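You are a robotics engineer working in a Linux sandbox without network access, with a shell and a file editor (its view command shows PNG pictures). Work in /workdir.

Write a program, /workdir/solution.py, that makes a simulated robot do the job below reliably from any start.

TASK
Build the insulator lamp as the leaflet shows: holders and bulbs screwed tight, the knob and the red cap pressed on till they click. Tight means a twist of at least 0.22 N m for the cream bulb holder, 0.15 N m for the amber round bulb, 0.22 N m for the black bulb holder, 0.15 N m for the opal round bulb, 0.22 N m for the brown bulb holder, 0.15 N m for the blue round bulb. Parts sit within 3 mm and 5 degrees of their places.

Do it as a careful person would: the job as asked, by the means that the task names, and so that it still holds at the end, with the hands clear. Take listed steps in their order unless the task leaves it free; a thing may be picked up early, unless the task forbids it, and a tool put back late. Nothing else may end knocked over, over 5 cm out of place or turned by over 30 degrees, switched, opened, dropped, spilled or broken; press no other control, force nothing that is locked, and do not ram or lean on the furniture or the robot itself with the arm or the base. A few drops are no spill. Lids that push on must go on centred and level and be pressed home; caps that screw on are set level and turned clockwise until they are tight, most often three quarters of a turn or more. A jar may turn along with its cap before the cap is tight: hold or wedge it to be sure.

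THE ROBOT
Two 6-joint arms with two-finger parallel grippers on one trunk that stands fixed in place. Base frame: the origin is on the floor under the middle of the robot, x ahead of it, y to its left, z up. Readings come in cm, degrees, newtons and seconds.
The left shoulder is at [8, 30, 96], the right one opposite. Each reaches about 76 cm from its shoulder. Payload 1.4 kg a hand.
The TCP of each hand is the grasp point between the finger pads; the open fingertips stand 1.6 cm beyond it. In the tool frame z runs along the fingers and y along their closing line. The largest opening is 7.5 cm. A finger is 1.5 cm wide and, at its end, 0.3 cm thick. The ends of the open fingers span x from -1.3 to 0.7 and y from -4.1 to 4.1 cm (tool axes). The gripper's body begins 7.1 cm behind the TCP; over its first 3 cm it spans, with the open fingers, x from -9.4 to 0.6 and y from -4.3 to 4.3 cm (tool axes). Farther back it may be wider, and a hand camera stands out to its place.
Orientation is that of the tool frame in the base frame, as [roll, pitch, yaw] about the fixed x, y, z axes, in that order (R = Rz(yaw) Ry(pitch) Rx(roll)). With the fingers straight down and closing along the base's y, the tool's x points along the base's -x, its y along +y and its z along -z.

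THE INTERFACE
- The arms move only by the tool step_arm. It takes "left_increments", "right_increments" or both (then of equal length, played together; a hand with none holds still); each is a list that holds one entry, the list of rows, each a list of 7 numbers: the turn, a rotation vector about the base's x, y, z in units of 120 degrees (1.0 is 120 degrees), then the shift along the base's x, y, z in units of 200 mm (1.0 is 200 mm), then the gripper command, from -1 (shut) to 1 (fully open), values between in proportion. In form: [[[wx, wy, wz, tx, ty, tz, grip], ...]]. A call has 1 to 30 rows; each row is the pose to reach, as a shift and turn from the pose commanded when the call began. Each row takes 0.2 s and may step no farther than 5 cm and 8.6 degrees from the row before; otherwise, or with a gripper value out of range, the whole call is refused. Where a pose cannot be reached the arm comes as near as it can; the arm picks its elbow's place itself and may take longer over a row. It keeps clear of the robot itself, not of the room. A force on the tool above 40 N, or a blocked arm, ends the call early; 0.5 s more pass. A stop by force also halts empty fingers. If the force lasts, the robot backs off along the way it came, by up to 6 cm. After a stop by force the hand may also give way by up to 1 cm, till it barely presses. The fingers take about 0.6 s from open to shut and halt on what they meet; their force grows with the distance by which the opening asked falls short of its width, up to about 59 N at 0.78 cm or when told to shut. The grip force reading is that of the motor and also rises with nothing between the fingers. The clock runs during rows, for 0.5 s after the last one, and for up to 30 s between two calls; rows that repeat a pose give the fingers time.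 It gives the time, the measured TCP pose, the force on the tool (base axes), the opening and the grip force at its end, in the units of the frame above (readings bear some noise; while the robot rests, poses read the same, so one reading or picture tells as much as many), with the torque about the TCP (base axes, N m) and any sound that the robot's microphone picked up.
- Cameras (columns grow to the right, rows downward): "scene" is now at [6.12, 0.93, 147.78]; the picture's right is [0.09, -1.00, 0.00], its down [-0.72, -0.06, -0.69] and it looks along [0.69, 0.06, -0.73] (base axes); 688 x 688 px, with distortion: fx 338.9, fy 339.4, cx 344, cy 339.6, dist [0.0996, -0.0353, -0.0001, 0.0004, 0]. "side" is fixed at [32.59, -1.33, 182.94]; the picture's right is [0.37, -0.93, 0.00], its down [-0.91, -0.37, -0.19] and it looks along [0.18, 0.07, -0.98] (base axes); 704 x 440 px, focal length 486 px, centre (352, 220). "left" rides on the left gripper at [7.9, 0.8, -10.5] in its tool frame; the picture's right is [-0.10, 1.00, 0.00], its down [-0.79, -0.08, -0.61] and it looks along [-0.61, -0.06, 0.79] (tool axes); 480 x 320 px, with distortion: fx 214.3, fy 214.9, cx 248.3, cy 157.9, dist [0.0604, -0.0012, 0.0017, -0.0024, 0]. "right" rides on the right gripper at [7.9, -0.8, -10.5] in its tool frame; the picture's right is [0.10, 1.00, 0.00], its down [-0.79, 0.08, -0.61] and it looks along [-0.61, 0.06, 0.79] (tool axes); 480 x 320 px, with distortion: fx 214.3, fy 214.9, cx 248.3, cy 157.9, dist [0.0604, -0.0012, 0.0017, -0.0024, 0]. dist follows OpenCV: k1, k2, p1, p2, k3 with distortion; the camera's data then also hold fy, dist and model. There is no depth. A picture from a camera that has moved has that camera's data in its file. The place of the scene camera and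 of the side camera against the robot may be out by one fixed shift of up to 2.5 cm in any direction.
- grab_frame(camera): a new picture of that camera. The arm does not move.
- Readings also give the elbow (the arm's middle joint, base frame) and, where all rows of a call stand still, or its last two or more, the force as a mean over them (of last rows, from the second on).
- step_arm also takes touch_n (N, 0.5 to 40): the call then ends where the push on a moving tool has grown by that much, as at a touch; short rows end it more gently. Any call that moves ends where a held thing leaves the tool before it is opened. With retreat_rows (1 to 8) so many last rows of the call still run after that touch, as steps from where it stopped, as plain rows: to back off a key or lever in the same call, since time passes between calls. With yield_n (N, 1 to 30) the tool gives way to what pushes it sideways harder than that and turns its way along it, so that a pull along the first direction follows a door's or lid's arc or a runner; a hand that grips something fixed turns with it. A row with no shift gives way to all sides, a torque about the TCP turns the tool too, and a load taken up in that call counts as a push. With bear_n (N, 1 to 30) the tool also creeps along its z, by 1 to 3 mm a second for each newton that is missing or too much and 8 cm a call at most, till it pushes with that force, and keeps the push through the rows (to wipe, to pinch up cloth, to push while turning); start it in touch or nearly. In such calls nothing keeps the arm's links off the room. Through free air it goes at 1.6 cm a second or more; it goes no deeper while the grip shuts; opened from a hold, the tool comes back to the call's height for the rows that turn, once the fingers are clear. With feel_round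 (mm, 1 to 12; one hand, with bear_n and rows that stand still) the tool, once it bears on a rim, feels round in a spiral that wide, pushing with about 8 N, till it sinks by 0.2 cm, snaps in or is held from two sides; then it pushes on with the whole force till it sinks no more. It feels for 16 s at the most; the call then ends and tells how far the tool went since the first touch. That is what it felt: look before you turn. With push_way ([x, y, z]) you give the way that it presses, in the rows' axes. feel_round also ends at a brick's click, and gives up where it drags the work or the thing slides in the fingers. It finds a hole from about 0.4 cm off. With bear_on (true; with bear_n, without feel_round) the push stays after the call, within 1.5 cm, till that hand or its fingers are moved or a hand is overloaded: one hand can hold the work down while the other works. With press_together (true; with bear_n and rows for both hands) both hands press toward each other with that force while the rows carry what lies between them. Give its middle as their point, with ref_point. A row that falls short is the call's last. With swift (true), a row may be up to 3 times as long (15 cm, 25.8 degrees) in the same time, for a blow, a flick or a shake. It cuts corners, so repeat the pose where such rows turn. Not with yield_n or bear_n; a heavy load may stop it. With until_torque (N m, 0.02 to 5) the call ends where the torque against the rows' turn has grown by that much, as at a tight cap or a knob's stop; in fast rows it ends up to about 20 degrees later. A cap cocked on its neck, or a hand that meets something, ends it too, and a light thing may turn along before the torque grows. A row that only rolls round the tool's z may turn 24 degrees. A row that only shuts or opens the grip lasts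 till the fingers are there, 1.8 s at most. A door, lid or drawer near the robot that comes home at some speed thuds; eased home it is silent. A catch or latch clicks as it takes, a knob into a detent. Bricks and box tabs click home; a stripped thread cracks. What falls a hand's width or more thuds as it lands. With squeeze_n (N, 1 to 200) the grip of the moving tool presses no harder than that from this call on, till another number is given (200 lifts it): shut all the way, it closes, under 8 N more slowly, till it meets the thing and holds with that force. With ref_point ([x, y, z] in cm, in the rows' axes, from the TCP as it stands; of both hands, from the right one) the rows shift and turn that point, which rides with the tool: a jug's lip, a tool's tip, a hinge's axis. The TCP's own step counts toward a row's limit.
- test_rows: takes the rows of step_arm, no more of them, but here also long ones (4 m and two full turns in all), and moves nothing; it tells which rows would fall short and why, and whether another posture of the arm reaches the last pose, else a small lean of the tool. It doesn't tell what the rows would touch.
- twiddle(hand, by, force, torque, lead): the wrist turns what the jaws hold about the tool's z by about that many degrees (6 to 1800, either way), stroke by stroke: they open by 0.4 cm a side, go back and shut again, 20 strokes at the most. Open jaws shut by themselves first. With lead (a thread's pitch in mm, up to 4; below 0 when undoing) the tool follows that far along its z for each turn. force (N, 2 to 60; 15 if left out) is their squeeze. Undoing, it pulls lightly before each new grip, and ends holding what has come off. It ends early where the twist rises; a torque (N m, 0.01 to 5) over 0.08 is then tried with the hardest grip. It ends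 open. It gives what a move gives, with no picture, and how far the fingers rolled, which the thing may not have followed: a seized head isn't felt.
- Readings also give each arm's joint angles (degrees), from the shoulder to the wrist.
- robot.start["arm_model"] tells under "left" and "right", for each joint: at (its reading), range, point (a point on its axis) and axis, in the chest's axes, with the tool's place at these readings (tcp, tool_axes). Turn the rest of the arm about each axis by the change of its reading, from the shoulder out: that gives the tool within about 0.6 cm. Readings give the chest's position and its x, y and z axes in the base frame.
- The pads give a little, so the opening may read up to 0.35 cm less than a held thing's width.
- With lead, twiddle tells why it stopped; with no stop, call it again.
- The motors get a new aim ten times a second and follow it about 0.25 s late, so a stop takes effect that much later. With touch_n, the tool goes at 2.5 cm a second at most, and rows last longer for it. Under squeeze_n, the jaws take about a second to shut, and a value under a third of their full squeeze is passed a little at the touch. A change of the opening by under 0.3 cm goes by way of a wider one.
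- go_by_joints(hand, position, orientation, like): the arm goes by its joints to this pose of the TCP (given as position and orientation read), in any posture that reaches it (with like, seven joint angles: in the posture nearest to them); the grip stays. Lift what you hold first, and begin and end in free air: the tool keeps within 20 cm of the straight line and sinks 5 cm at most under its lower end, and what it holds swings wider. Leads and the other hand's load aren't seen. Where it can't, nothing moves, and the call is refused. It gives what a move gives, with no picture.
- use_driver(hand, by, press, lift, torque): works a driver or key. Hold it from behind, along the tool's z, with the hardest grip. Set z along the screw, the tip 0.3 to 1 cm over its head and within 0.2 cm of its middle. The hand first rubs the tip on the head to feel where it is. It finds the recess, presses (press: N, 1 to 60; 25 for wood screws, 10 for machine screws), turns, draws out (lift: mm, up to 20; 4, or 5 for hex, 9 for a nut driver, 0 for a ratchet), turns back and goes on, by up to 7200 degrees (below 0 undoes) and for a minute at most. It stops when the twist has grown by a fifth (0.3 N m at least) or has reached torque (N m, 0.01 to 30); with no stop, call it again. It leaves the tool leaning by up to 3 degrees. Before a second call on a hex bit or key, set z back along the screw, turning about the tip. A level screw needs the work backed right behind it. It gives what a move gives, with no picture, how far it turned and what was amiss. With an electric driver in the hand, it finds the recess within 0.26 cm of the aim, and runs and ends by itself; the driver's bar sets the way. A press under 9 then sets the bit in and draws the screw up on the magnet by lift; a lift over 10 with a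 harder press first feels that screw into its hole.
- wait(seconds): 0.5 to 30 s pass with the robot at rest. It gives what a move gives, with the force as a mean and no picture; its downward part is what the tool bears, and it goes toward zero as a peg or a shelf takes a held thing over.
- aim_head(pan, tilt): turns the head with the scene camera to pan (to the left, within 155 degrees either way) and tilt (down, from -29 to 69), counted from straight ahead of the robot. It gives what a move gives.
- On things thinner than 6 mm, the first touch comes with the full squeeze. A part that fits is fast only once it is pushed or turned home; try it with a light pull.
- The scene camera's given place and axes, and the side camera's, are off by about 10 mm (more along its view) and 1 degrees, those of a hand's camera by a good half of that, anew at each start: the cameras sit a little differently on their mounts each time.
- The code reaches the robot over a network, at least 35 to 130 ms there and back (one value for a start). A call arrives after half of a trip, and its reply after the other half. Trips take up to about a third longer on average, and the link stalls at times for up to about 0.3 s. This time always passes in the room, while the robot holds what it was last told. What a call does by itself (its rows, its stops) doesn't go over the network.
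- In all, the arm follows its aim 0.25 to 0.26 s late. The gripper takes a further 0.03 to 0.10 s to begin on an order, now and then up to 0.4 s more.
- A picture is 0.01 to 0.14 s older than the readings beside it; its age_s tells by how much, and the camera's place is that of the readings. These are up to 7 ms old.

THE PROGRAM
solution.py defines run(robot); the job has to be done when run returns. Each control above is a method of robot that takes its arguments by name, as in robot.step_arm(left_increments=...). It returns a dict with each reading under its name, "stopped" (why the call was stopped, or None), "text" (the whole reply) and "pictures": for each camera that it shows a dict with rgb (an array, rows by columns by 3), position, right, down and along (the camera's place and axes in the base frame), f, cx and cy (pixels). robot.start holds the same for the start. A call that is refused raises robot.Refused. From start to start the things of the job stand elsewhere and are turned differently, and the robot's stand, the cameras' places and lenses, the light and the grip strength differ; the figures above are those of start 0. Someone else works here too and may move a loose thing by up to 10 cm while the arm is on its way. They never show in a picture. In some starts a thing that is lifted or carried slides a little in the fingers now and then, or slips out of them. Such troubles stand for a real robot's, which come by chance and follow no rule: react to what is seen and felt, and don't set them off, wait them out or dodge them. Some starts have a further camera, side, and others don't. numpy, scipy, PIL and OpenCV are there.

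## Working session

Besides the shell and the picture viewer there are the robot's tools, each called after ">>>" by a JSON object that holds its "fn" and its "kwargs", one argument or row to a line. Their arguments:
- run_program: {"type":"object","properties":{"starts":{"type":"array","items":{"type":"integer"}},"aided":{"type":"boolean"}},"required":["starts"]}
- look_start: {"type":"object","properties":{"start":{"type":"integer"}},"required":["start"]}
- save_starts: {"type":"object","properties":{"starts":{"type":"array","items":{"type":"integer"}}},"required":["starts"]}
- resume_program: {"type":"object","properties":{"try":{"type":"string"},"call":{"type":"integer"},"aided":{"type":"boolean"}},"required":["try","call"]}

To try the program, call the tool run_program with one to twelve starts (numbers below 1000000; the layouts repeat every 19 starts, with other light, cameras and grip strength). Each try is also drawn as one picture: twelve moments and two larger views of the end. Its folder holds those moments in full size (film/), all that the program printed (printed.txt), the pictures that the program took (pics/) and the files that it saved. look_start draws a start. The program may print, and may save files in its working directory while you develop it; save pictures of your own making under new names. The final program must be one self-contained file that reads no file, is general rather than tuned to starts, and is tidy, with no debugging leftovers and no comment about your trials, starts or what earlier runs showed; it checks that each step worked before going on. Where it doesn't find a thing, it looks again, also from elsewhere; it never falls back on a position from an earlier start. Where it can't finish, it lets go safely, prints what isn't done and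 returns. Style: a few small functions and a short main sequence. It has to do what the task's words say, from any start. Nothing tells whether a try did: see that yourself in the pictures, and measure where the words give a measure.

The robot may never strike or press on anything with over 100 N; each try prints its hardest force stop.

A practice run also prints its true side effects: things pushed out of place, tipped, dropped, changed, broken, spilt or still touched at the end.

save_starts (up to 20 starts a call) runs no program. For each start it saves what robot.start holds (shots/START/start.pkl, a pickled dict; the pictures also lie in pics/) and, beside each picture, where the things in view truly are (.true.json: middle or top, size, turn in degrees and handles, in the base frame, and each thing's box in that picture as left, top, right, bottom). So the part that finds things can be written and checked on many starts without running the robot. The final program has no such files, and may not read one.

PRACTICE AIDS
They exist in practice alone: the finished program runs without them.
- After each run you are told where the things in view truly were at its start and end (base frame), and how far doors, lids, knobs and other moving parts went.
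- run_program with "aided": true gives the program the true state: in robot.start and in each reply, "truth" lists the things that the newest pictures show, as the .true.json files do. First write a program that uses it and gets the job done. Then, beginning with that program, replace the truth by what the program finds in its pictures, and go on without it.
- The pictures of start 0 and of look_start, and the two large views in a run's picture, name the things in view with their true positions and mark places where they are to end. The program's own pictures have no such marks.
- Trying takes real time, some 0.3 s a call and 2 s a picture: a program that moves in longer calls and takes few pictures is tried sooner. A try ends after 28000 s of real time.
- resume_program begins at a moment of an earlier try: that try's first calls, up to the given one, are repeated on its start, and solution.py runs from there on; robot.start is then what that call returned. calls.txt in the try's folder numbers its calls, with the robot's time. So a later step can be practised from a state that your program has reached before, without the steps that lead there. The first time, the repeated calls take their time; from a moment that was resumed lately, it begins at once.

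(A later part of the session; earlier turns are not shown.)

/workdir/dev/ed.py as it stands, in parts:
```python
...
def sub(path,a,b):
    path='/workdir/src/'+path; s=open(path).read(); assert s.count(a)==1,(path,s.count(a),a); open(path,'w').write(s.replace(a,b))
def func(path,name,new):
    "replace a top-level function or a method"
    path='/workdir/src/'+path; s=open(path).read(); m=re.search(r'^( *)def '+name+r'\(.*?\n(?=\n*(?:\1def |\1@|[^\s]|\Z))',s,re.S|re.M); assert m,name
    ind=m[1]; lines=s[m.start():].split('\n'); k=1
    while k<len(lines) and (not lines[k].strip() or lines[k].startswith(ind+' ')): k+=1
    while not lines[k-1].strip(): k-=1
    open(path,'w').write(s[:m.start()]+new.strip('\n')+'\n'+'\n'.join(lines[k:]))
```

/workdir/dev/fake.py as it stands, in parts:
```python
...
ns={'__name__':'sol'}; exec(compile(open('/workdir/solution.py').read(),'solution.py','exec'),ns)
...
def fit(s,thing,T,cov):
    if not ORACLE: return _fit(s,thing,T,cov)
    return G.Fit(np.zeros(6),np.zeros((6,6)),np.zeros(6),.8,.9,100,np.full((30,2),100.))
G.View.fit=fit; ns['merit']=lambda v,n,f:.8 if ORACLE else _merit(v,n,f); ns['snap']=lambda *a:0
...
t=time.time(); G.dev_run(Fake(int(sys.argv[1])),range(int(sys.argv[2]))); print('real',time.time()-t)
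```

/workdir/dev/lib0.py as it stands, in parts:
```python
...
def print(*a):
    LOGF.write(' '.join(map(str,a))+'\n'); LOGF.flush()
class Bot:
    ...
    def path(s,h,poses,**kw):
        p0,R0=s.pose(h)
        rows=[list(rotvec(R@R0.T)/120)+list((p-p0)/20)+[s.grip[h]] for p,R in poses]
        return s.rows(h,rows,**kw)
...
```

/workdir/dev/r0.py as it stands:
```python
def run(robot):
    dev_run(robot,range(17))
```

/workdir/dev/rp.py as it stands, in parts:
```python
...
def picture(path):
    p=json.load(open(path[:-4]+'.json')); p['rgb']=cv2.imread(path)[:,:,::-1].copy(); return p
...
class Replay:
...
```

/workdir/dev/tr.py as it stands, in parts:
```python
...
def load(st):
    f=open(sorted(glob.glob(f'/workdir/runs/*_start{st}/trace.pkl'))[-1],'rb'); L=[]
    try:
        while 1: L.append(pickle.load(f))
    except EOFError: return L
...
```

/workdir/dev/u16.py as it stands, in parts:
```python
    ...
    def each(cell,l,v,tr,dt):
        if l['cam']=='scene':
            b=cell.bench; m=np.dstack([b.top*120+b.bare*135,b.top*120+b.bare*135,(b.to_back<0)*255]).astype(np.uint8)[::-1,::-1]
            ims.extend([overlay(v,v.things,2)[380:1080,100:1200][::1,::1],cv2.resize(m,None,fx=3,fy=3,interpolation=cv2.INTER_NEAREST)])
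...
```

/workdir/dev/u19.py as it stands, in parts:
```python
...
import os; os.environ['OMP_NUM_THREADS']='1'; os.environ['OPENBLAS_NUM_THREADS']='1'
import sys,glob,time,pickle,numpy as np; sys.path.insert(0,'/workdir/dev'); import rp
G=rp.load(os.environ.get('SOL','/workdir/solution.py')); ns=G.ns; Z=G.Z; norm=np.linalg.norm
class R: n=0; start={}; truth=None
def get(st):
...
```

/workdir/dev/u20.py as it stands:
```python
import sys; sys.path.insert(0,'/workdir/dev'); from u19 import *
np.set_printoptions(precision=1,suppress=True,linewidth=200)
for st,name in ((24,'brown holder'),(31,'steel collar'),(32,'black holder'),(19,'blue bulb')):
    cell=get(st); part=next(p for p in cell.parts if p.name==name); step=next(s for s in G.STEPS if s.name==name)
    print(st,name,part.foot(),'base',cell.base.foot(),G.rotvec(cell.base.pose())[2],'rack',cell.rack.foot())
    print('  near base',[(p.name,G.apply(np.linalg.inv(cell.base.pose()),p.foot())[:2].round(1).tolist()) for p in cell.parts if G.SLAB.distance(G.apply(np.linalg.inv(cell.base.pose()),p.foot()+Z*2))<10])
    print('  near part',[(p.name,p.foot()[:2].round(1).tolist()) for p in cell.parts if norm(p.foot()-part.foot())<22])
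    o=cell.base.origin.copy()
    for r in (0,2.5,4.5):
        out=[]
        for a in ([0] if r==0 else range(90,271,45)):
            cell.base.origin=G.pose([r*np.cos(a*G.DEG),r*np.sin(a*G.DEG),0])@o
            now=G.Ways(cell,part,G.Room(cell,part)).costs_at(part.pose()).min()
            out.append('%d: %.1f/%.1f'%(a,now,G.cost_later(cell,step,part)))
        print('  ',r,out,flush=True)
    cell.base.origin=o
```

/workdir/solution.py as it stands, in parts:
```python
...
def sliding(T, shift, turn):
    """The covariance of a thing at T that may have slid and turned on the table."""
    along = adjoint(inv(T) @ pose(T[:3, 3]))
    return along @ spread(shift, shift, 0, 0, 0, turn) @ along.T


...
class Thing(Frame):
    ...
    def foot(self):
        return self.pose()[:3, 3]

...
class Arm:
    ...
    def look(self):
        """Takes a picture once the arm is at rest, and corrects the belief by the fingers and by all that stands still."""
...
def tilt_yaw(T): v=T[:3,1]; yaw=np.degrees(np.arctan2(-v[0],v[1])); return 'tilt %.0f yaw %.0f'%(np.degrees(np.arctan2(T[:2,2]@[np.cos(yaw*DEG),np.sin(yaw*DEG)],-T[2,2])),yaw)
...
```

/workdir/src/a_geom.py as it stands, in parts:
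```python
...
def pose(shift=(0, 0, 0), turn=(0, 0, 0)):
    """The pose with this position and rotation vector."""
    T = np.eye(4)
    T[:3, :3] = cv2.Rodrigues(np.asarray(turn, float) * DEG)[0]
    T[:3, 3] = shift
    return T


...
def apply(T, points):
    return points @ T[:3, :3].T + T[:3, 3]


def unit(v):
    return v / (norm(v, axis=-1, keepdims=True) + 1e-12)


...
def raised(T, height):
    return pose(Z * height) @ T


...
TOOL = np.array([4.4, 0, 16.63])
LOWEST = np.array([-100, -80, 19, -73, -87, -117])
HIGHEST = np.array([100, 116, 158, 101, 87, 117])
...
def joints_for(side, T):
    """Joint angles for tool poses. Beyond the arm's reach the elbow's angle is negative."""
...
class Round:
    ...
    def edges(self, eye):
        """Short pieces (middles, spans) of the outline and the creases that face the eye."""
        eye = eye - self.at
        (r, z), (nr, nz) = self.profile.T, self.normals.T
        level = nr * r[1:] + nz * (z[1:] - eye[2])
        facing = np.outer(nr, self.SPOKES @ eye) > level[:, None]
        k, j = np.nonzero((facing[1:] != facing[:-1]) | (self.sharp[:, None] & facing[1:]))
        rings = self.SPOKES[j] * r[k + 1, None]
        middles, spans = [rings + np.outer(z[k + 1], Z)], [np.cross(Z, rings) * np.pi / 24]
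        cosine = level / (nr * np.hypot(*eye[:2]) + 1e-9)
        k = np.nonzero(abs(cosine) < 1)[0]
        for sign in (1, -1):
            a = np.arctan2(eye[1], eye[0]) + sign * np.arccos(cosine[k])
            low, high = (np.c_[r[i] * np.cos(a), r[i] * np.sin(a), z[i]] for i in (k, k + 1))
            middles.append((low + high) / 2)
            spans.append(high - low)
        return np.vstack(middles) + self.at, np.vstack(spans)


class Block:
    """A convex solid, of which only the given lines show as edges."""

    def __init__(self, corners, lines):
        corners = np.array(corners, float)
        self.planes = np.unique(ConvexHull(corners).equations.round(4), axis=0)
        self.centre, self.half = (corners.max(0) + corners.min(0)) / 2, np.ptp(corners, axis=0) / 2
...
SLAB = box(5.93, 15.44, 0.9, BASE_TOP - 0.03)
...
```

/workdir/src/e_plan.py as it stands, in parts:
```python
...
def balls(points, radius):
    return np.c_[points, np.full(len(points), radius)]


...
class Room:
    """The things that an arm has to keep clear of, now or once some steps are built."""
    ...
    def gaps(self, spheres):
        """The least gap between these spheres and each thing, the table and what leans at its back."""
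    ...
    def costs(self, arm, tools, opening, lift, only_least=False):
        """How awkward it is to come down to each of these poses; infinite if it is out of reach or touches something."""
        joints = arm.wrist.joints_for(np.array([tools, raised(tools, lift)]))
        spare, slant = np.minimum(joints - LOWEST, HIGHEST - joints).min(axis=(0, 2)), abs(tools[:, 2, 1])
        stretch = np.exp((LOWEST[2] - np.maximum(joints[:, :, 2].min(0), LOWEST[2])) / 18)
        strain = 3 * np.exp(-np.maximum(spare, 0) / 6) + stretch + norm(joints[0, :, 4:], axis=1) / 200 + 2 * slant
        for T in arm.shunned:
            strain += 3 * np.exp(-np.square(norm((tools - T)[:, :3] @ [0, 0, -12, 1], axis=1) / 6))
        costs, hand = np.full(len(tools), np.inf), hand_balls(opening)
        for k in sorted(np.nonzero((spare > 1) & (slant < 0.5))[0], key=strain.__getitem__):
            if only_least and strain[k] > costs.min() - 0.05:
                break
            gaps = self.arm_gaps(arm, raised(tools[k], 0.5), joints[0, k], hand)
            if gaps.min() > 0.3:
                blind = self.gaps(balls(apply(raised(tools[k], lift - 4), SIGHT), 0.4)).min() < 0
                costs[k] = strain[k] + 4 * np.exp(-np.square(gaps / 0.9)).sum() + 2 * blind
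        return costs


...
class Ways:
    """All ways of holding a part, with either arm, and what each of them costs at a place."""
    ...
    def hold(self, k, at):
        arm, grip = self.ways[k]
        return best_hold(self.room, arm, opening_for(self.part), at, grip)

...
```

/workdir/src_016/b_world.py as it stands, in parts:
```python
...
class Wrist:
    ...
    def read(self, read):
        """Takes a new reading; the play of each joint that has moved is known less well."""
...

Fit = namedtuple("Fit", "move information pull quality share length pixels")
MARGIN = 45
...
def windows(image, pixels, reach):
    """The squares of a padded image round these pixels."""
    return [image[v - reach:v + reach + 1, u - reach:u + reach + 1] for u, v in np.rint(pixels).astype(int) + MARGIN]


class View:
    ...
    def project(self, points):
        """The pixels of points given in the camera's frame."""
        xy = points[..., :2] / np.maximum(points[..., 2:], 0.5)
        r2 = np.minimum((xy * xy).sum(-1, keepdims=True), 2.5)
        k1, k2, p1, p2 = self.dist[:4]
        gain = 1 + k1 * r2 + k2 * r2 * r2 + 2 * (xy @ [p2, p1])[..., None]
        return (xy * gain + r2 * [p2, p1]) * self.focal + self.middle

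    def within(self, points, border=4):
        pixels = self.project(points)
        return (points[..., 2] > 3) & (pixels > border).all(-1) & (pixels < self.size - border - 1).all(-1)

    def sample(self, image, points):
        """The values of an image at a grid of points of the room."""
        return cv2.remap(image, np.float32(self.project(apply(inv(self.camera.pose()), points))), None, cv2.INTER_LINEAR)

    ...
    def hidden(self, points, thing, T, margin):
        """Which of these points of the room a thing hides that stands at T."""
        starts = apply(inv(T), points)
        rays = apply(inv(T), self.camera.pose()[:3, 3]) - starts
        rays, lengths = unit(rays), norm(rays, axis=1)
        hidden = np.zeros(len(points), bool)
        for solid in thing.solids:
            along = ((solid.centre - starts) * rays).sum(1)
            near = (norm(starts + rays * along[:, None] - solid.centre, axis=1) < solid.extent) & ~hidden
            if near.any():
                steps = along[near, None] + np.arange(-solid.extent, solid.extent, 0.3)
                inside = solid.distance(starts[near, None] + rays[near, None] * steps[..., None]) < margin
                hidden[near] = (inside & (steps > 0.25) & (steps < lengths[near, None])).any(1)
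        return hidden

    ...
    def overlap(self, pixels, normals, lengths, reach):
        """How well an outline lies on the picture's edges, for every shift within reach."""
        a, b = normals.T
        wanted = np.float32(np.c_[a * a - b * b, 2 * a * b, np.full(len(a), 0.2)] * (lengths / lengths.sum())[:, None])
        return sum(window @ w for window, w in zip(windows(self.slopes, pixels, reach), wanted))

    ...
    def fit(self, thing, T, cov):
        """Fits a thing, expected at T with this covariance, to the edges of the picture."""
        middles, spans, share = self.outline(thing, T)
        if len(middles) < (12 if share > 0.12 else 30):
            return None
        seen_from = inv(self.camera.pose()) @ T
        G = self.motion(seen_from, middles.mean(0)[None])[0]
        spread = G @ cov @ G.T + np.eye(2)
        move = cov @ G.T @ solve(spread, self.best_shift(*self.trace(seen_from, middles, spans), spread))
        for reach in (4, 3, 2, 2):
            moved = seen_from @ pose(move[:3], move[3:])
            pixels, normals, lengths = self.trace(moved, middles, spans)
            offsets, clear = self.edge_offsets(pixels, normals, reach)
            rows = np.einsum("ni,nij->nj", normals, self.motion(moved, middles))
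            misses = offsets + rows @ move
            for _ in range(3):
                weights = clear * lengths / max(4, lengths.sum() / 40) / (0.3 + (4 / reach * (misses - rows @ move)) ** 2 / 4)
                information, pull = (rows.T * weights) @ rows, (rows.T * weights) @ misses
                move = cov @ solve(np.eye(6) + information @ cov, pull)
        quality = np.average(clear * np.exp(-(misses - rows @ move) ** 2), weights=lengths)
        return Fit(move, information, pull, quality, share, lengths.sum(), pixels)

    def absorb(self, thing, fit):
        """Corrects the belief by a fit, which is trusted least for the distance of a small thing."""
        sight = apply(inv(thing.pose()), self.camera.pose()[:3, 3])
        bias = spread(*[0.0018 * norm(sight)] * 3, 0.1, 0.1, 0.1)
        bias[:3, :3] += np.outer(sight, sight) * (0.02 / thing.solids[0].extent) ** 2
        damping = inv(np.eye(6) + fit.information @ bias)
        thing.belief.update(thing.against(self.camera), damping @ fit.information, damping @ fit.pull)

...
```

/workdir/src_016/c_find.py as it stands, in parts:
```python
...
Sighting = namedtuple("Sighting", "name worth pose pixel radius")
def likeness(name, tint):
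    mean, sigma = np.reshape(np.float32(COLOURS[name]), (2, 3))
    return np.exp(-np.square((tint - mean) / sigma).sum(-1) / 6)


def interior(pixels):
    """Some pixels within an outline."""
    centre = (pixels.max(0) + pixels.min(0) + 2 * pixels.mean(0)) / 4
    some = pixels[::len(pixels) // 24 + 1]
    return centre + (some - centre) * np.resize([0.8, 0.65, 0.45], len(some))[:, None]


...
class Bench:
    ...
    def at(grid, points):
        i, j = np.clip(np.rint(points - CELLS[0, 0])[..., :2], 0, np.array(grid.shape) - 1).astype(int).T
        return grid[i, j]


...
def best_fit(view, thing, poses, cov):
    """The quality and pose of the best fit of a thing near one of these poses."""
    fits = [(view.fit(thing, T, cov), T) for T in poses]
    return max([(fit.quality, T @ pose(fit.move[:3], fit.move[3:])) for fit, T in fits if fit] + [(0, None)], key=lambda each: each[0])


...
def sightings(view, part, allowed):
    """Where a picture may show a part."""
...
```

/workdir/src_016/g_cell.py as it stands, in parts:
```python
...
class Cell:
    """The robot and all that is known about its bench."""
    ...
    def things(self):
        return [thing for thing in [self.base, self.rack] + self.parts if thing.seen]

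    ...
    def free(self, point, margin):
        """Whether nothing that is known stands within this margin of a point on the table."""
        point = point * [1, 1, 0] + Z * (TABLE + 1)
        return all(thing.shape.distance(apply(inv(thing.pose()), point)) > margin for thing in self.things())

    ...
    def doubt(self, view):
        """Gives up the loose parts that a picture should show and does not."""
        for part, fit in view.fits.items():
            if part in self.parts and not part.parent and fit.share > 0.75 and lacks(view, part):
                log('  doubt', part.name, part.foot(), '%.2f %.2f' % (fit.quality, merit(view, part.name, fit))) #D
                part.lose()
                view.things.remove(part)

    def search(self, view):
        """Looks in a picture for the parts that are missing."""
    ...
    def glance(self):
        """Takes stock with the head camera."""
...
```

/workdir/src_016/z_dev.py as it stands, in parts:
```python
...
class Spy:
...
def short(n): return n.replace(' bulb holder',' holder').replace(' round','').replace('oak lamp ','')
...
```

```bash
cd /workdir; cat /tmp/u19a.txt | tail -n +11 | cut -c1-700; cat > /tmp/e2.py <<'EOF'
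import sys; sys.path.insert(0,'/workdir/dev')
from ed import *
sub('a_geom.py','LOWEST = np.array([-100, -80, 19, -73, -87, -117])','LOWEST = np.array([-100, -80, 15, -73, -87, -117])')
sub('e_plan.py','''        spare, slant = np.minimum(joints - LOWEST, HIGHEST - joints).min(axis=(0, 2)), abs(tools[:, 2, 1])
        stretch = np.exp((LOWEST[2] - np.maximum(joints[:, :, 2].min(0), LOWEST[2])) / 18)
''','''        stretch = 2.5 * np.exp((LOWEST[2] - np.maximum(joints[..., 2].min(0), 0)) / 14)
        joints[1, :, 2] += 10
        spare, slant = np.minimum(joints - LOWEST, HIGHEST - joints).min(axis=(0, 2)), abs(tools[:, 2, 1])
''')
EOF
python /tmp/e2.py; ./mk.sh dev/r0.py; cp solution.py /tmp/sol_b.py; cat > /tmp/t6.py <<'EOF'
import os; os.environ['SOL']='/tmp/sol_b.py'
import sys; sys.path.insert(0,'/workdir/dev'); from u19 import *
cell=get(32); part=[p for p in cell.parts if p.name=='black holder'][0]; o=cell.base.origin
for p in cell.parts+[cell.rack]: print(p.name,p.foot()[:2].round(),end='; ')
print()
for dx,dy,th in [(0,0,0),(0,3,0),(0,4.3,0),(-1.1,4.1,0),(-3,3,0),(0,6,0),(0,8,0),(0,10,0),(0,4,15),(0,4,-15),(-4.3,0,0),(-8,0,0),(-3,3,-20),(-4,0,-25),(2,3.8,0)]:
    cell.base.origin=G.pose([dx,dy,0])@o@G.pose(turn=Z*th)
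    room=G.Room(cell,*cell.parts); W=G.Ways(cell,part,room); H=[W.hold(k,part.pose()) for k in range(len(W.ways))]; h=min(H,key=lambda h:h.cost); T=part.pose()@h.grip
    loose=G.Room(cell,cell.base); rim=G.apply(cell.base.origin,G.SLAB.pieces[0]*[1,1,0]+Z)
    print(dx,dy,th,'cost %.1f'%h.cost,h.arm.side,G.tilt_yaw(T),'z %.1f'%T[2,3],h.arm.wrist.joints_for(T),h.arm.wrist.joints_for(G.raised(T,6))[2].round(),'gap %.1f'%loose.gaps(G.balls(rim+Z*.1,0))[:-2].min())
EOF
python /tmp/t6.py
```

```text
20 1 [48. -2.] cap R25:1.2=3.7 | kno L25:1.2=2.1 | cup L40:1.4=1.4 | cup L50:1.9=1.5 | cup L35:1.8=1.6 | ins L40:0.1=0.2 | ins L30:0.0=0.3 | sle R35:1.6=1.0 | col L30:1.4=1.8 | ins L-25:0.2=0.7 | ins R35:0.2=0.1 | hol R-30:0.1=1.2(R30,150,2.5) | hol R30:0.0=0.2(R50,130,3.0) | hol R35:0.6=0.5(L30,140,2.7) | bul R30:0.2=0.2(R40,140,2.7) | bul R35:0.0=0.3(R50,120,3.2) | bul R55:0.5=0.5(L40,120,3.0) 81s
red cap [47.  5.]; black knob [45. 12.]; brass cup [38. 36.]; brass cup [58. 25.]; brass cup [54. 43.]; brown insulator [43. 28.]; white insulator [51. 30.]; copper sleeve [40. -6.]; steel collar [43.  4.]; white insulator [59. 33.]; green insulator [43. 18.]; cream holder [ 44. -12.]; black holder [73. -1.]; brown holder [ 39. -37.]; amber bulb [ 47. -32.]; opal bulb [ 74. -17.]; blue bulb [ 49. -23.]; rack [ 58. -24.]; 
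0 0 0 cost inf left tilt -130 yaw 0 z 75.8 [ -21.37  113.93 -289.5   202.15   16.46   13.23] -271.0 gap 2.5
0 3 0 cost inf left tilt -130 yaw 0 z 75.8 [ -21.37  113.93 -289.5   202.15   16.46   13.23] -271.0 gap -0.1
0 4.3 0 cost 7.7 right tilt 65 yaw 35 z 78.9 [ 20.6   83.99  17.71  13.67 -14.27  -8.21] 18.0 gap -0.1
-1.1 4.1 0 cost 8.5 right tilt 65 yaw 35 z 78.9 [ 20.6   83.99  17.71  13.67 -14.27  -8.21] 18.0 gap -0.1
-3 3 0 cost inf left tilt -130 yaw 0 z 75.8 [ -21.37  113.93 -289.5   202.15   16.46   13.23] -271.0 gap -0.1
0 6 0 cost 4.9 right tilt 65 yaw 30 z 78.9 [21.76 82.38 21.16 11.34 -8.71 -5.52] 21.0 gap -0.1
0 8 0 cost 4.1 right tilt 65 yaw 25 z 78.9 [22.94 81.73 22.58 10.35 -3.1  -2.89] 23.0 gap -0.8
0 10 0 cost 4.1 right tilt 65 yaw 25 z 78.9 [22.94 81.73 22.58 10.35 -3.1  -2.89] 23.0 gap -1.1
0 4 15 cost 9.1 right tilt 65 yaw 35 z 78.9 [ 20.6   83.99  17.71  13.67 -14.27  -8.21] 18.0 gap -0.1
0 4 -15 cost inf left tilt -130 yaw 0 z 75.8 [ -21.37  113.93 -289.5   202.15   16.46   13.23] -271.0 gap -0.1
-4.3 0 0 cost inf left tilt -130 yaw 0 z 75.8 [ -21.37  113.93 -289.5   202.15   16.46   13.23] -271.0 gap -0.3
-8 0 0 cost 4.2 right tilt 65 yaw 25 z 78.9 [22.94 81.73 22.58 10.35 -3.1  -2.89] 23.0 gap -0.7
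-3 3 -20 cost 4.5 right tilt 65 yaw 30 z 78.9 [21.76 82.38 21.16 11.34 -8.71 -5.52] 21.0 gap -0.4
-4 0 -25 cost 4.1 right tilt 65 yaw 25 z 78.9 [22.94 81.73 22.58 10.35 -3.1  -2.89] 23.0 gap -0.4
2 3.8 0 cost inf left tilt -130 yaw 0 z 75.8 [ -21.37  113.93 -289.5   202.15   16.46   13.23] -271.0 gap -0.1
```

```bash
cd /workdir; grep -h -A9 "^SHIFT" runs/016_start*/dbg.txt runs/015_start*/dbg.txt 2>/dev/null| cut -c1-210; pkill -f u19.py; (SOL=/tmp/sol_b.py python dev/u19.py 19 27 24 25 21 22 23 26 28 29 33 34 35 36 37 > /tmp/u19b.txt 2>&1 &)
```

```text
SHIFT [-2.97  2.97  0.  ] left cost 0.10 tilt 35 yaw -26 4.433867331559201 [53.53  4.99 74.  ]
   carry [ 0.02 -0.01  0.07] [0.   0.01 0.  ] [-1.38 -0.47 -0.54  0.49  0.11  1.3 ] #40 t91 F[ 2.5 -1.6 -2.8] T[-0.07  0.08 -0.06] w0.93 g44.5
   carry [ 0.02 -0.03  0.08] [0.   0.01 0.  ] [-1.38 -0.46 -0.54  0.47  0.14  2.01] #41 t92 F[ 3.3  0.  -6.2] T[-0.07  0.03 -0.06] w0.93 g44.8
   carry [-0.73  0.74  0.08] [-0.46 -1.06 -0.75] [-0.87  0.68  0.26 -0.34  0.9   2.73] #42 t94 F[ 7.5 -4.  -9.6] T[-0.03  0.11 -0.03] w0.93 g43.9
   carry [-3.7   2.91  0.08] [ 0.39  1.57 -0.22] [-1.28 -0.89  0.46  0.4   0.94  3.39] #43 t96 F[  5.9  -5.4 -11.9] T[0.31 0.01 0.05] w0.93 g44.7
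   carry [-3.67  2.92  0.08] [ 0.36  1.48 -0.31] [-1.65 -2.37  0.75  1.1   0.97  3.27] #44 t97 F[  4.4  -5.  -10.8] T[ 0.27 -0.26  0.08] w0.93 g44.5
   relaxed [-3.85  2.63  0.03] #45 t99 F[0.2 1.4 1.6] T[-0.17  0.06 -0.11] w0.93 g44.5
TROUBLE the base is not where it was 
PICK red cap left [34.71 -4.2  74.  ] cost 0.91 tilt 10 yaw -50
  look #54 q 0.96 m 0.74 s 1.00 [34.66 -4.17 74.  ]  bb48 n9
--
SHIFT [-1.09  4.06  0.  ] left cost 0.19 tilt 35 yaw -25 4.433867331559201 [57.96  5.12 74.  ]
  moving [-0.03  0.02 -0.28]
  moving [-0.1   0.02 -0.38]
  moving [-0.08  0.02 -0.28]
TROUBLE the base is not where it was 
  endangered black holder [72.74 -0.72 74.  ] inf
  aside? black holder inf 10
  shift? [-1.09  4.06  0.  ] 3.582033708368138
SHIFT [-1.09  4.06  0.  ] left cost 0.19 tilt 35 yaw -25 4.433867331559201 [57.97  5.13 74.  ]
  unclear 0.14 #165 6
   carry [ 0.01 -0.03  0.02] [-0.07  0.25 -0.01] [ 0.74  1.6  -0.39 -0.51  0.28 -0.73] #175 t324 F[ 0.2  1.  -2.3] T[-0.21 -0.03 -0.06] w0.93 g52.3
   carry [ 0.01 -0.01  0.05] [-0.07  0.25 -0.01] [ 0.82  1.36 -0.39 -0.52  0.29  0.01] #176 t325 F[ 2.6 -1.1 -4.1] T[-0.08  0.13 -0.04] w0.93 g51.9
   carry [-0.04  0.26  0.08] [-1.04 -1.71 -1.96] [ 1.93  3.07  1.57 -1.05  2.06  0.76] #177 t327 F[ 8.1 -6.8 -7.6] T[ 0.25  0.18 -0.02] w0.93 g52.2
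   carry [-1.78  2.26  0.11] [-0.42  0.3  -3.85] [ 2.51  2.73  5.42 -0.36  3.84  1.44] #178 t329 F[  4.4 -10.3  -8.6] T[ 0.73 -0.16 -0.03] w0.93 g52.3
   carry [-2.09  3.19  0.12] [-0.47  1.82 -2.03] [3.07 0.87 7.38 0.66 4.69 1.28] #179 t330 F[  0.8 -10.5  -7.7] T[ 0.69 -0.64 -0.24] w0.96 g52.2
   relaxed [-2.24  2.87  0.2 ] #180 t333 F[ 5.1 -2.  -3.2] T[ 0.32  0.02 -0.03] w0.93 g51.9
   base now [55.73  7.92 74.  ] [ 0.    0.   -1.17] err[-0.07  0.22 -4.97] tilt 0 z 74.0 base err[-0.07  0.22]
PICK brown insulator left [42.7  27.91 74.  ] cost 0.01 tilt 30 yaw -5
```

```bash
cd /workdir; cat > /tmp/e3.py <<'EOF'
import sys; sys.path.insert(0,'/workdir/dev')
from ed import *
sub('a_geom.py','''        return np.vstack(middles) + self.at, np.vstack(spans)
''','''        return np.vstack(middles) + self.at, np.vstack(spans)

    def skin(self, eye):
        """Points on the outside, spread over what the eye sees of it."""
        (r, z), (nr, nz) = (self.profile[1:] + self.profile[:-1]).T[..., None, None] / 2, self.normals.T[..., None, None]
        points, sizes = r * self.SPOKES + z * Z, r[:, 0] * norm(np.diff(self.profile, axis=0), axis=1, keepdims=True)
        shares = np.cumsum(sizes * np.maximum(((nr * self.SPOKES + nz * Z) * unit(eye - points)).sum(2), 0) ** 1.5)
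        return points.reshape(-1, 3)[np.searchsorted(shares, np.linspace(0.02, 0.98, 30) * shares[-1])]
''')
sub('b_world.py','''Fit = namedtuple("Fit", "move information pull quality share length pixels")''','''Fit = namedtuple("Fit", "pose information pull quality share pixels")''')
func('b_world.py','edges','''
    def eye_for(self, T):
        return apply(inv(T), self.camera.pose()[:3, 3])

    def edges(self, thing, T):
        """The edge pieces that a thing standing at T would show if nothing else were there, in its own frame."""
        middles, spans = (np.vstack(each) for each in zip(*[solid.edges(self.eye_for(T)) for solid in thing.solids]))
        shown = ~self.hidden(apply(T, middles), thing, T, -0.03)
        return middles[shown], spans[shown]
''')
func('b_world.py','outline','''
    def unhidden(self, thing, points):
        """Which of these points on a thing lie in the picture with no other thing before them."""
        shown = self.within(apply(inv(self.camera.pose()), points))
        for other in self.things:
            if other is not thing and shown.any():
                shown[shown] = ~self.hidden(points[shown], other, other.pose(), 0.1)
        return shown

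    def outline(self, thing, T):
        """Those of its edge pieces that do show, and their share."""
        middles, spans = self.edges(thing, T)
        shown = self.unhidden(thing, apply(T, middles))
        return middles[shown], spans[shown], shown.mean()
''')
sub('b_world.py','rays = apply(inv(T), self.camera.pose()[:3, 3]) - starts','rays = self.eye_for(T) - starts')
sub('b_world.py','sight = apply(inv(thing.pose()), self.camera.pose()[:3, 3])','sight = self.eye_for(thing.pose())')
sub('b_world.py','return Fit(move, information, pull, quality, share, lengths.sum(), pixels)','return Fit(T @ pose(move[:3], move[3:]), information, pull, quality, share, pixels)')
EOF
python /tmp/e3.py; grep -n "fit.move\|\.length\|interior\|merit(" src/*.py dev/fake.py | cut -c1-200
```

```text
src/c_find.py:31:def interior(pixels):
src/c_find.py:38:def merit(view, name, fit):
src/c_find.py:40:    u, v = np.clip(interior(fit.pixels), 0, view.size - 1).astype(int).T
src/c_find.py:46:    return bool(fit) and fit.quality > 0.32 and merit(view, part.name, fit) > 0.16
src/c_find.py:100:    return max([(fit.quality, T @ pose(fit.move[:3], fit.move[3:])) for fit, T in fits if fit] + [(0, None)], key=lambda each: each[0])
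src/c_find.py:134:            score = view.overlap(pixels, normals, lengths, reach) + 0.7 * np.mean(windows(colour, interior(pixels), reach), axis=0)
src/c_find.py:157:            worth = merit(view, part.name, fit) * min(1, 0.5 + 0.6 * fit.share) * (1 if T[2, 2] > 0.9 else 0.9)
src/c_find.py:158:            yield Sighting(part.name, worth, T @ pose(fit.move[:3], fit.move[3:]), fit.pixels.mean(0), np.ptp(fit.pixels, axis=0).min() / 2)
src/g_cell.py:46:                log('  doubt', part.name, part.foot(), '%.2f %.2f' % (fit.quality, merit(view, part.name, fit))) #D
src/z_dev.py:47:    log(f'  look #{cell.robot.n}',f and 'q %.2f m %.2f s %.2f'%(f.quality,merit(view,part.name,f),f.share),part.origin[:3,3],tr(cell,part),qs(view))
dev/fake.py:14:G.View.fit=fit; ns['merit']=lambda v,n,f:.8 if ORACLE else _merit(v,n,f); ns['snap']=lambda *a:0
```

```bash
cd /workdir; cat > /tmp/e4.py <<'EOF'
import sys; sys.path.insert(0,'/workdir/dev')
from ed import *
sub('b_world.py','"pose information pull','"seen_from information pull')
sub('b_world.py','return Fit(T @ pose(move[:3], move[3:]), information','return Fit(seen_from @ pose(move[:3], move[3:]), information')
s=open('/workdir/src/c_find.py').read(); a=s.index('def interior'); b=s.index('def merit'); open('/workdir/src/c_find.py','w').write(s[:a]+s[b:])
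func('c_find.py','merit','''
def merit(view, part, fit):
    """How well a fit shows a part, by its edges and its colour."""
    T = view.camera.pose() @ fit.seen_from
    skin = apply(T, part.shape.skin(view.eye_for(T)))
    skin = skin[view.unhidden(part, skin)]
    return fit.quality * np.sqrt(likeness(part.name, np.median(view.sample(view.tint, skin[None])[0], axis=0)) if len(skin) > 3 else 0.4)
''')
sub('c_find.py','merit(view, part.name, fit) > 0.16','merit(view, part, fit) > 0.16')
sub('c_find.py','''    fits = [(view.fit(thing, T, cov), T) for T in poses]
    return max([(fit.quality, T @ pose(fit.move[:3], fit.move[3:])) for fit, T in fits if fit] + [(0, None)], key=lambda each: each[0])''','''    fits = [view.fit(thing, T, cov) for T in poses]
    return max([(fit.quality, view.camera.pose() @ fit.seen_from) for fit in fits if fit] + [(0, None)], key=lambda each: each[0])''')
sub('c_find.py','''            score = view.overlap(pixels, normals, lengths, reach) + 0.7 * np.mean(windows(colour, interior(pixels), reach), axis=0)
''','''            skin = np.clip(view.project(apply(back @ T, part.shape.skin(view.eye_for(T)))), -20, view.size + 20)
            score = view.overlap(pixels, normals, lengths, reach) + 0.7 * np.mean(windows(colour, skin, reach), axis=0)
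''')
sub('c_find.py','''            worth = merit(view, part.name, fit) * min(1, 0.5 + 0.6 * fit.share) * (1 if T[2, 2] > 0.9 else 0.9)
            yield Sighting(part.name, worth, T @ pose(fit.move[:3], fit.move[3:]), fit.pixels.mean(0), np.ptp(fit.pixels, axis=0).min() / 2)''','''            worth = merit(view, part, fit) * min(1, 0.5 + 0.6 * fit.share) * (1 if T[2, 2] > 0.9 else 0.9)
            yield Sighting(part.name, worth, view.camera.pose() @ fit.seen_from, fit.pixels.mean(0), np.ptp(fit.pixels, axis=0).min() / 2)''')
sub('g_cell.py','merit(view, part.name, fit)','merit(view, part, fit)')
sub('z_dev.py','merit(view,part.name,f)','merit(view,part,f)')
EOF
python /tmp/e4.py; sed -i 's/G.Fit(np.zeros(6),np.zeros((6,6)),np.zeros(6),.8,.9,100,np.full((30,2),100.))/G.Fit(np.linalg.inv(s.camera.pose())@T,np.zeros((6,6)),np.zeros(6),.8,.9,np.full((30,2),100.))/' dev/fake.py; ./mk.sh dev/r0.py; cp solution.py /tmp/sol_c.py
cat > /tmp/t7.py <<'EOF'
"survey replay with new code on 016 pictures; then: every part 'lost' in the scene picture and in 3 hand pictures -> true worth vs phantom worth"
import os; os.environ['OMP_NUM_THREADS']='1'; os.environ['OPENBLAS_NUM_THREADS']='1'
import sys; sys.path.insert(0,'/workdir/dev'); import rp,numpy as np,cv2,pickle,glob,time
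G=rp.load(os.environ.get('SOL','/tmp/sol_c.py')); ns=G.ns; Z=G.Z; ns['log']=lambda *a:0; norm=np.linalg.norm
OUT=[];COL=[]
for run in [f'/workdir/runs/016_start{s}' for s in sys.argv[2:]]:
    t0=time.time(); R=rp.Replay(run); truth=R.start.pop('truth',None); spy=G.Spy(R); cell=G.Cell(spy); pics=[(t[0],t[2]['camera']) for t in R.T if t[1]=='grab_frame' and t[0]<int(glob.glob(run+'/ck_0_*')[0].split('_')[-1][:-4])]
    R.wait=lambda **k:dict(cell.reply,stopped=None,text=''); k=0
    for n,cam in pics:
        p=rp.picture(R.files[n]); R.grab_frame=lambda camera:dict(pictures={camera:p})
        if cam=='scene': v=cell.glance()
        else: v=cell.arms[cam=='right'].look(); cell.doubt(v); cell.search(v)
        for part,fit in v.fits.items():
            if part in cell.parts and part.seen and fit.quality>.5 and fit.share>.5:
                T=v.camera.pose()@fit.seen_from; sk=G.apply(T,part.shape.skin(v.eye_for(T))); sk=sk[v.unhidden(part,sk)]
                if len(sk)>3: COL.append((part.name,np.median(v.sample(v.tint,sk[None])[0],axis=0)))
    errs=[min(norm(G.apply(q.pose(),q.shape.centre)-t['centre']) for t in truth if G.short(t['name'])==q.name) if q.seen else 99 for q in cell.parts[2:]]
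    print(run[-2:],'seen',sum(q.seen for q in cell.parts),'max err %.1f'%max(errs),'%.0fs'%(time.time()-t0),flush=True)
    for n,cam in [pics[0],pics[3],pics[-2]]:
        p=rp.picture(R.files[n]); R.grab_frame=lambda camera:dict(pictures={camera:p})
        v=cell.glance() if cam=='scene' else cell.arms[cam=='right'].look()
        for part in {q.name:q for q in cell.parts}.values():
            if not part.seen: continue
            part.seen=False; part.lost=True; v.things.remove(part)
            def allowed(point,slack): return cell.bench.at(cell.bench.off_top,point)<=1+slack and (slack or cell.free(point,.7))
            for s in G.sightings(v,part,allowed):
                OUT.append((run[-2:],n,cam,part.name,s.worth,s.pose[2,2],norm((G.apply(s.pose,part.shape.centre)-part.foot())[:2]),s.pose[:3,3]))
            part.seen=True; part.lost=False; v.things.append(part)
    pickle.dump((OUT,COL),open(sys.argv[1],'wb'))
EOF
timeout 575 python /tmp/t7.py /tmp/ph1.pkl 39 40 41 42 43 44 45 46 49 50 51 57; cat /tmp/u19b.txt | cut -c1-800
```

```text
39 seen 17 max err 0.7 13s
40 seen 17 max err 0.6 10s
41 seen 17 max err 71.2 10s
19 0 [63. 10.] cap L30:1.3=3.8 | kno L35:1.0=1.8 | cup L35:1.4=1.6 | cup L50:1.8=1.7 | cup L50:3.3=1.9 | ins L40:0.2=0.2 | ins L50:0.0=0.2 | sle R55:0.5=1.1 | col L45:1.4=2.0 | ins L55:0.1=0.3 | ins L45:0.1=0.4 | hol L50:0.4=0.1(L60,110,3.6) | hol L50:0.0=0.3(L70,100,3.8) | hol R55:0.1=0.6(R70,90,4.6) | bul R45:0.0>[ 62. -13.] | bul L60:1.0=0.2(L70,100,3.7) | bul L55:0.0=0.4(L80,100,3.9) | bul R60:11.8[ 75. -11.]=0.7(R80,90,4.2) 46s
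27 8 [58. 15.] ins L40:9.5[69. 17.]>[36.  0.] | cap L15:1.2=3.8 | kno L30:0.9=1.6 | cup L30:1.3=1.3 | cup L50:1.4=1.6 | cup L50:2.2=1.4 | ins L30:0.0=0.2 | ins L40:0.0=0.2 | sle L40:0.8=1.2 | col L35:1.5=1.9 | ins L45:0.2=0.2 | ins L40:0.0=0.2 | hol L40:0.5=0.1(L50,120,3.1) | hol L40:0.0=0.3(L60,110,3.4) | hol L45:0.0=0.3(R80,110,3.9) | bul R55:0.5>[ 58. -15.] | bul L60:0.5=0.1(L50,120,3.4) | bul R45:0.1>[ 58. -15.] | bul L60:0.5=0.2(L60,110,3.5) | bul L55:0.1=0.3(R80,100,3.9) 46s
24 5 [57.  1.] bul R50:0.1>[ 58. -36.] | cap R35:1.7=4.1 | kno L35:1.0=1.8 | cup L30:1.3=1.6 | cup R50:1.4=1.6 | cup L50:1.4=1.9 | ins L35:0.0=0.2 | ins L55:0.3=0.1 | sle R35:0.3=1.1 | col L40:1.4=2.3 | ins L55:0.6=0.3 | ins L45:0.0=0.3 | hol R65:3.6=0.3(L50,110,3.3) | hol R45:0.0=0.5(R70,100,3.9) | hol R65:2.9=0.1(R60,120,3.3) | bul R60:0.5=0.9(L60,100,3.5) | bul R55:0.5=0.3(L70,90,4.0) | bul R40:0.0=0.5(R60,110,3.5) 49s
25 6 [68. 11.] cap L40:1.2=4.0 | kno L45:2.3=1.7 | cup L50:1.4=1.8 | cup L50:1.4=2.6 | cup L50:1.6=3.0 | ins L55:0.4=0.3 | ins L55:0.1=0.4 | sle L55:0.4=1.3 | col L50:1.7=2.5 | ins L55:2.5=0.5 | ins L55:0.1=0.4 | hol R35:0.0>[42. 10.] | hol L55:0.4=0.4(L80,80,4.5) | hol L55:0.2=0.6(L80,100,3.9) | hol L55:0.3=0.7(R80,90,5.1) | bul L60:0.0=0.4(L80,80,4.4) | bul L60:0.5=0.7(L80,100,3.9) | bul L60:0.0=0.8(R80,80,4.6) 52s
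21 2 [56. 11.] cap L30:1.4=3.7 | kno L30:1.0=1.6 | cup L30:1.4=1.4 | cup L50:1.7=1.6 | cup L40:1.9=2.2 | ins L30:0.0=0.2 | ins L40:0.0=0.2 | sle L40:0.2=1.2 | col L35:1.3=2.0 | ins L45:0.0=0.2 | ins L40:0.4=0.2 | hol L50:0.7=0.1(L50,120,3.0) | hol L40:0.0=0.3(L60,110,3.2) | hol R45:0.0=0.3(R70,110,3.6) | bul L45:0.2=0.2(L50,110,3.3) | bul L45:0.1=0.4(L70,110,3.4) | bul R50:0.3=0.4(R80,120,3.6) 92s
22 3 [48. 10.] cap L0:1.1=3.1 | kno R30:1.0=1.6 | cup L20:1.2=1.1 | cup L50:1.5=1.5 | cup L35:1.6=1.6 | ins L30:0.0=0.0 | ins L30:0.0=0.2 | sle L30:0.1=0.9 | col L30:3.4=1.6 | ins L30:0.1=0.2 | ins L30:0.2=0.1 | hol L30:0.1=0.1(L30,150,2.2) | hol L45:0.4=0.1(L40,130,2.6) | hol R30:0.5=0.4(R50,120,3.1) | bul L40:0.3=0.1(L40,140,2.5) | bul R55:0.1=0.3(L50,120,2.8) | bul R40:0.0=0.3(R60,120,3.2) 120s
23 4 [47. 12.] cap L15:1.6=3.5 | kno L30:1.2=1.5 | cup L30:1.3=1.2 | cup L50:1.9=1.6 | cup L35:1.7=1.6 | ins L35:0.1=0.0 | ins L30:0.1=0.2 | sle L30:0.3=1.0 | col L25:1.4=1.7 | ins L30:0.3=0.2 | ins L30:0.0=0.1 | hol L20:0.5=0.2(L30,140,2.4) | hol R45:0.5=0.4(L40,120,2.7) | hol R40:0.3=0.1(R50,120,3.1) | bul R30:0.1>[ 47. -19.] | bul L50:0.6=0.1(L40,130,2.6) | bul L30:0.1=0.4(L50,120,2.9) | bul R35:0.1=0.4(R60,120,3.2) 112s
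26 7 [51. -6.] sle L40:7.1[62.  1.]>[32. -8.] | cap R30:1.5=3.7 | kno R30:0.9=1.5 | cup L30:1.4=1.4 | cup R50:1.4=1.5 | cup R35:1.4=1.7 | ins L35:0.0=0.2 | ins L45:0.0=0.3 | sle R30:0.3=1.0 | col R30:1.3=1.9 | ins L55:0.1=0.4 | ins R35:0.0=0.2 | hol R40:0.4=0.4(L50,120,3.2) | hol R35:0.0=0.3(R60,120,3.3) | hol R30:0.1=0.2(R40,120,2.9) | bul R45:0.0=0.5(L60,110,3.3) | bul R45:0.2=0.2(R60,110,3.4) | bul R45:0.2=0.1(R50,110,3.2) 83s
```

```bash
cd /workdir; cat > /tmp/t8.py <<'EOF'
import pickle,numpy as np,collections,sys
np.set_printoptions(precision=2,suppress=True,linewidth=200)
OUT,COL=pickle.load(open(sys.argv[1],'rb')); D=collections.defaultdict(lambda:[0,0,0,0])
for run,n,cam,name,w,up,d,p in OUT:
    k=(0 if up>.9 else 1) if d<2.5 else (2 if up>.9 else 3); e=D[name,run,n,cam]; e[k]=max(e[k],w)
for name in dict.fromkeys(k[0] for k in D):
    print(name)
    for cam in (True,False): print('   ','scene' if cam else 'hand ',' '.join('%d/%d|%d/%d'%tuple(100*np.array(v)) for k,v in D.items() if k[0]==name and (k[3]=='scene')==cam))
EOF
python /tmp/t8.py /tmp/ph1.pkl; awk '/====== 0/{exit} {print}' runs/016_start41/dbg.txt | grep -E "cup|lookout" | cut -c1-150
```

```text
red cap
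    scene 83/76|25/36 81/74|28/39
    hand  69/66|0/24 0/0|40/35 71/62|23/39 0/0|49/38
black knob
    scene 90/70|31/45 91/78|20/57
    hand  96/81|29/22 0/0|0/47 90/74|31/41 0/0|36/49
brass cup
    scene 52/45|47/48 61/53|45/47
    hand  21/23|38/37 0/0|27/47 0/0|29/41 0/0|26/32
brown insulator
    scene 75/56|30/36 82/60|41/41
    hand  66/53|44/36 0/0|40/33 0/40|48/42 0/0|39/39
white insulator
    scene 68/50|33/47 61/52|38/44
    hand  0/0|27/25 0/0|24/40 55/44|33/38 0/0|32/49
copper sleeve
    scene 76/54|24/23 51/47|28/28
    hand  0/0|0/19 0/0|26/33 67/60|23/25 0/0|32/28
steel collar
    scene 83/58|37/62 77/58|34/62
    hand  72/44|42/35 0/0|42/40 69/40|43/57 0/0|42/58
green insulator
    scene 75/56|23/29 75/56|28/32
    hand  65/41|29/26 0/0|25/26 73/55|33/29 0/0|25/32
cream holder
    scene 68/48|35/48 61/56|37/47
    hand  0/0|49/45 0/0|29/40 64/52|45/40 57/41|27/45
black holder
    scene 48/56|18/33 60/59|28/32
    hand  51/45|36/30 0/0|16/30 65/53|27/27 57/43|16/38
brown holder
    scene 57/64|23/22 65/59|14/29
    hand  0/0|27/28 0/0|12/22 0/0|15/21 81/51|24/33
amber bulb
    scene 85/51|12/51 85/55|22/52
    hand  54/26|9/31 0/0|14/23 0/0|12/20 0/0|13/16
opal bulb
    scene 86/59|42/48 84/52|61/54
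    hand  81/36|26/36 83/14|27/40 76/40|44/60 84/4|45/41
blue bulb
    scene 86/54|1/57 89/67|12/57
    hand  83/5|14/45
  found brass cup [36.77 32.1  74.  ] [0. 0. 1.] err[-0.33  1.1   0.  ] tilt 0 z 74.0 base err[-0.44  0.63]
  found brass cup [57.7  40.44 74.  ] [0. 0. 1.] err[0.1  0.94 0.  ] tilt 0 z 74.0 base err[-0.44  0.63]
  found brass cup [36.42 42.18 74.  ] [0. 0. 1.] err[-0.28  1.28  0.  ] tilt 0 z 74.0 base err[-0.44  0.63]
lookout 16 0.81
lookout 13 0.81
lookout 16 0.80
lookout 8 0.79
lookout 9 0.73
lookout 9 0.71
lookout 14 0.74
lookout 14 0.74
lookout 11 0.76
lookout 6 0.74
lookout 11 0.77
lookout 7 0.77
```

```bash
cd /workdir; cat > /tmp/t9.py <<'EOF'
"survey replay with new code; prints search results and collects colours"
import os; os.environ['OMP_NUM_THREADS']='1'; os.environ['OPENBLAS_NUM_THREADS']='1'
import sys; sys.path.insert(0,'/workdir/dev'); import rp,numpy as np,cv2,pickle,glob,time
G=rp.load(os.environ.get('SOL','/workdir/solution.py')); ns=G.ns; Z=G.Z; ns['log']=lambda *a:0; norm=np.linalg.norm
COL=[]
for run in sys.argv[2:]:
    run=glob.glob('/workdir/runs/01[3468]_start'+run)[-1]
    t0=time.time(); R=rp.Replay(run); truth=R.start.pop('truth',None); spy=G.Spy(R); cell=G.Cell(spy); pics=[(t[0],t[2]['camera']) for t in R.T if t[1]=='grab_frame' and t[0]<int(glob.glob(run+'/ck_0_*')[0].split('_')[-1][:-4])]
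    R.wait=lambda **k:dict(cell.reply,stopped=None,text=''); out=''; last=None
    def err(q): return min(norm(G.apply(q.pose(),q.shape.centre)-t['centre']) for t in truth if G.short(t['name'])==q.name) if q.seen else 999
    for n,cam in pics:
        p=rp.picture(R.files[n]); R.grab_frame=lambda camera:dict(pictures={camera:p})
        if cam=='scene': v=cell.glance()
        else: v=cell.arms[cam=='right'].look(); cell.doubt(v); cell.search(v)
        bad=[(q.name,q.foot()[:2].round().tolist() if q.seen else None) for q in cell.parts[2:] if err(q)>3]+[q.name for q in cell.parts[:2] if not q.seen]
        if [b[0] for b in bad]!=last: out+=f' #{n}{bad}'; last=[b[0] for b in bad]
        for part in cell.parts:
            if part.seen and (part.kind in G.PRESSED or err(part)<3) and part in v.things:
                fit=v.fit(part,part.pose(),G.sliding(part.pose(),.2,1))
                if not fit or fit.quality<.45 or fit.share<.5: continue
                T=v.camera.pose()@fit.seen_from; sk=G.apply(T,part.shape.skin(v.eye_for(T))); sk=sk[v.unhidden(part,sk)]
                if len(sk)>3: COL.append((part.name,cam=='scene',np.median(v.sample(v.tint,sk[None])[0],axis=0),fit.quality))
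    print(run[-2:],out,'%.0fs'%(time.time()-t0),flush=True)
pickle.dump(COL,open(sys.argv[1],'wb'))
EOF
pkill -f u19.py; cp /tmp/t9.py dev/u20.py; python dev/u20.py /tmp/c1.pkl 39 40 41 42 43 44 45 46 49 50 51 57 & python dev/u20.py /tmp/c2.pkl 29 30 31 32 33 34 35 36 37 38 21 23 25; wait; tail -n +8 /tmp/u19b.txt | cut -c1-800
```

```text
39  #4[] 13s
29  #4[] 16s
40  #4[] 13s
30  #4[] 17s
41  #4[('brass cup', [38.0, -40.0])] 12s
31  #4[('brass cup', [44.0, -46.0])] 14s
42  #4[] 14s
32  #4[] 13s
43  #4[('brass cup', [48.0, -50.0])] 12s
44  #4[] 12s
45  #4[('white insulator', [63.0, 21.0]), ('black holder', [46.0, -44.0]), ('amber bulb', [50.0, -33.0]), ('opal bulb', [69.0, -22.0]), ('blue bulb', [68.0, -46.0])] #6[] 12s
33  #4[('brass cup', [44.0, -56.0]), ('copper sleeve', None)] #6[('brass cup', [44.0, -55.0])] #12[('brass cup', [44.0, -55.0]), ('white insulator', None), ('white insulator', None)] #21[('brass cup', [44.0, -55.0])] #23[('brass cup', [44.0, -56.0]), ('white insulator', None)] #25[('brass cup', [44.0, -56.0])] 37s
46  #4[] 15s
34  #4[('brass cup', [43.0, -52.0])] 13s
49  #4[] 13s
35  #4[('brass cup', [37.0, -49.0])] 14s
50  #4[('brass cup', [44.0, -44.0])] 13s
36  #4[] 13s
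51  #4[] 12s
37  #4[('brass cup', [39.0, -45.0])] 13s
57  #4[('brass cup', [56.0, -42.0])] 12s
38  #4[('brass cup', [54.0, -40.0])] 11s
21  #4[('copper sleeve', None)] #6[] #19[('copper sleeve', None)] #21[] 17s
23  #4[] 13s
25  #4[('brass cup', [56.0, -40.0])] 12s
26 7 [51. -6.] sle L40:7.1[62.  1.]>[32. -8.] | cap R30:1.5=3.7 | kno R30:0.9=1.5 | cup L30:1.4=1.4 | cup R50:1.4=1.5 | cup R35:1.4=1.7 | ins L35:0.0=0.2 | ins L45:0.0=0.3 | sle R30:0.3=1.0 | col R30:1.3=1.9 | ins L55:0.1=0.4 | ins R35:0.0=0.2 | hol R40:0.4=0.4(L50,120,3.2) | hol R35:0.0=0.3(R60,120,3.3) | hol R30:0.1=0.2(R40,120,2.9) | bul R45:0.0=0.5(L60,110,3.3) | bul R45:0.2=0.2(R60,110,3.4) | bul R45:0.2=0.1(R50,110,3.2) 83s
```

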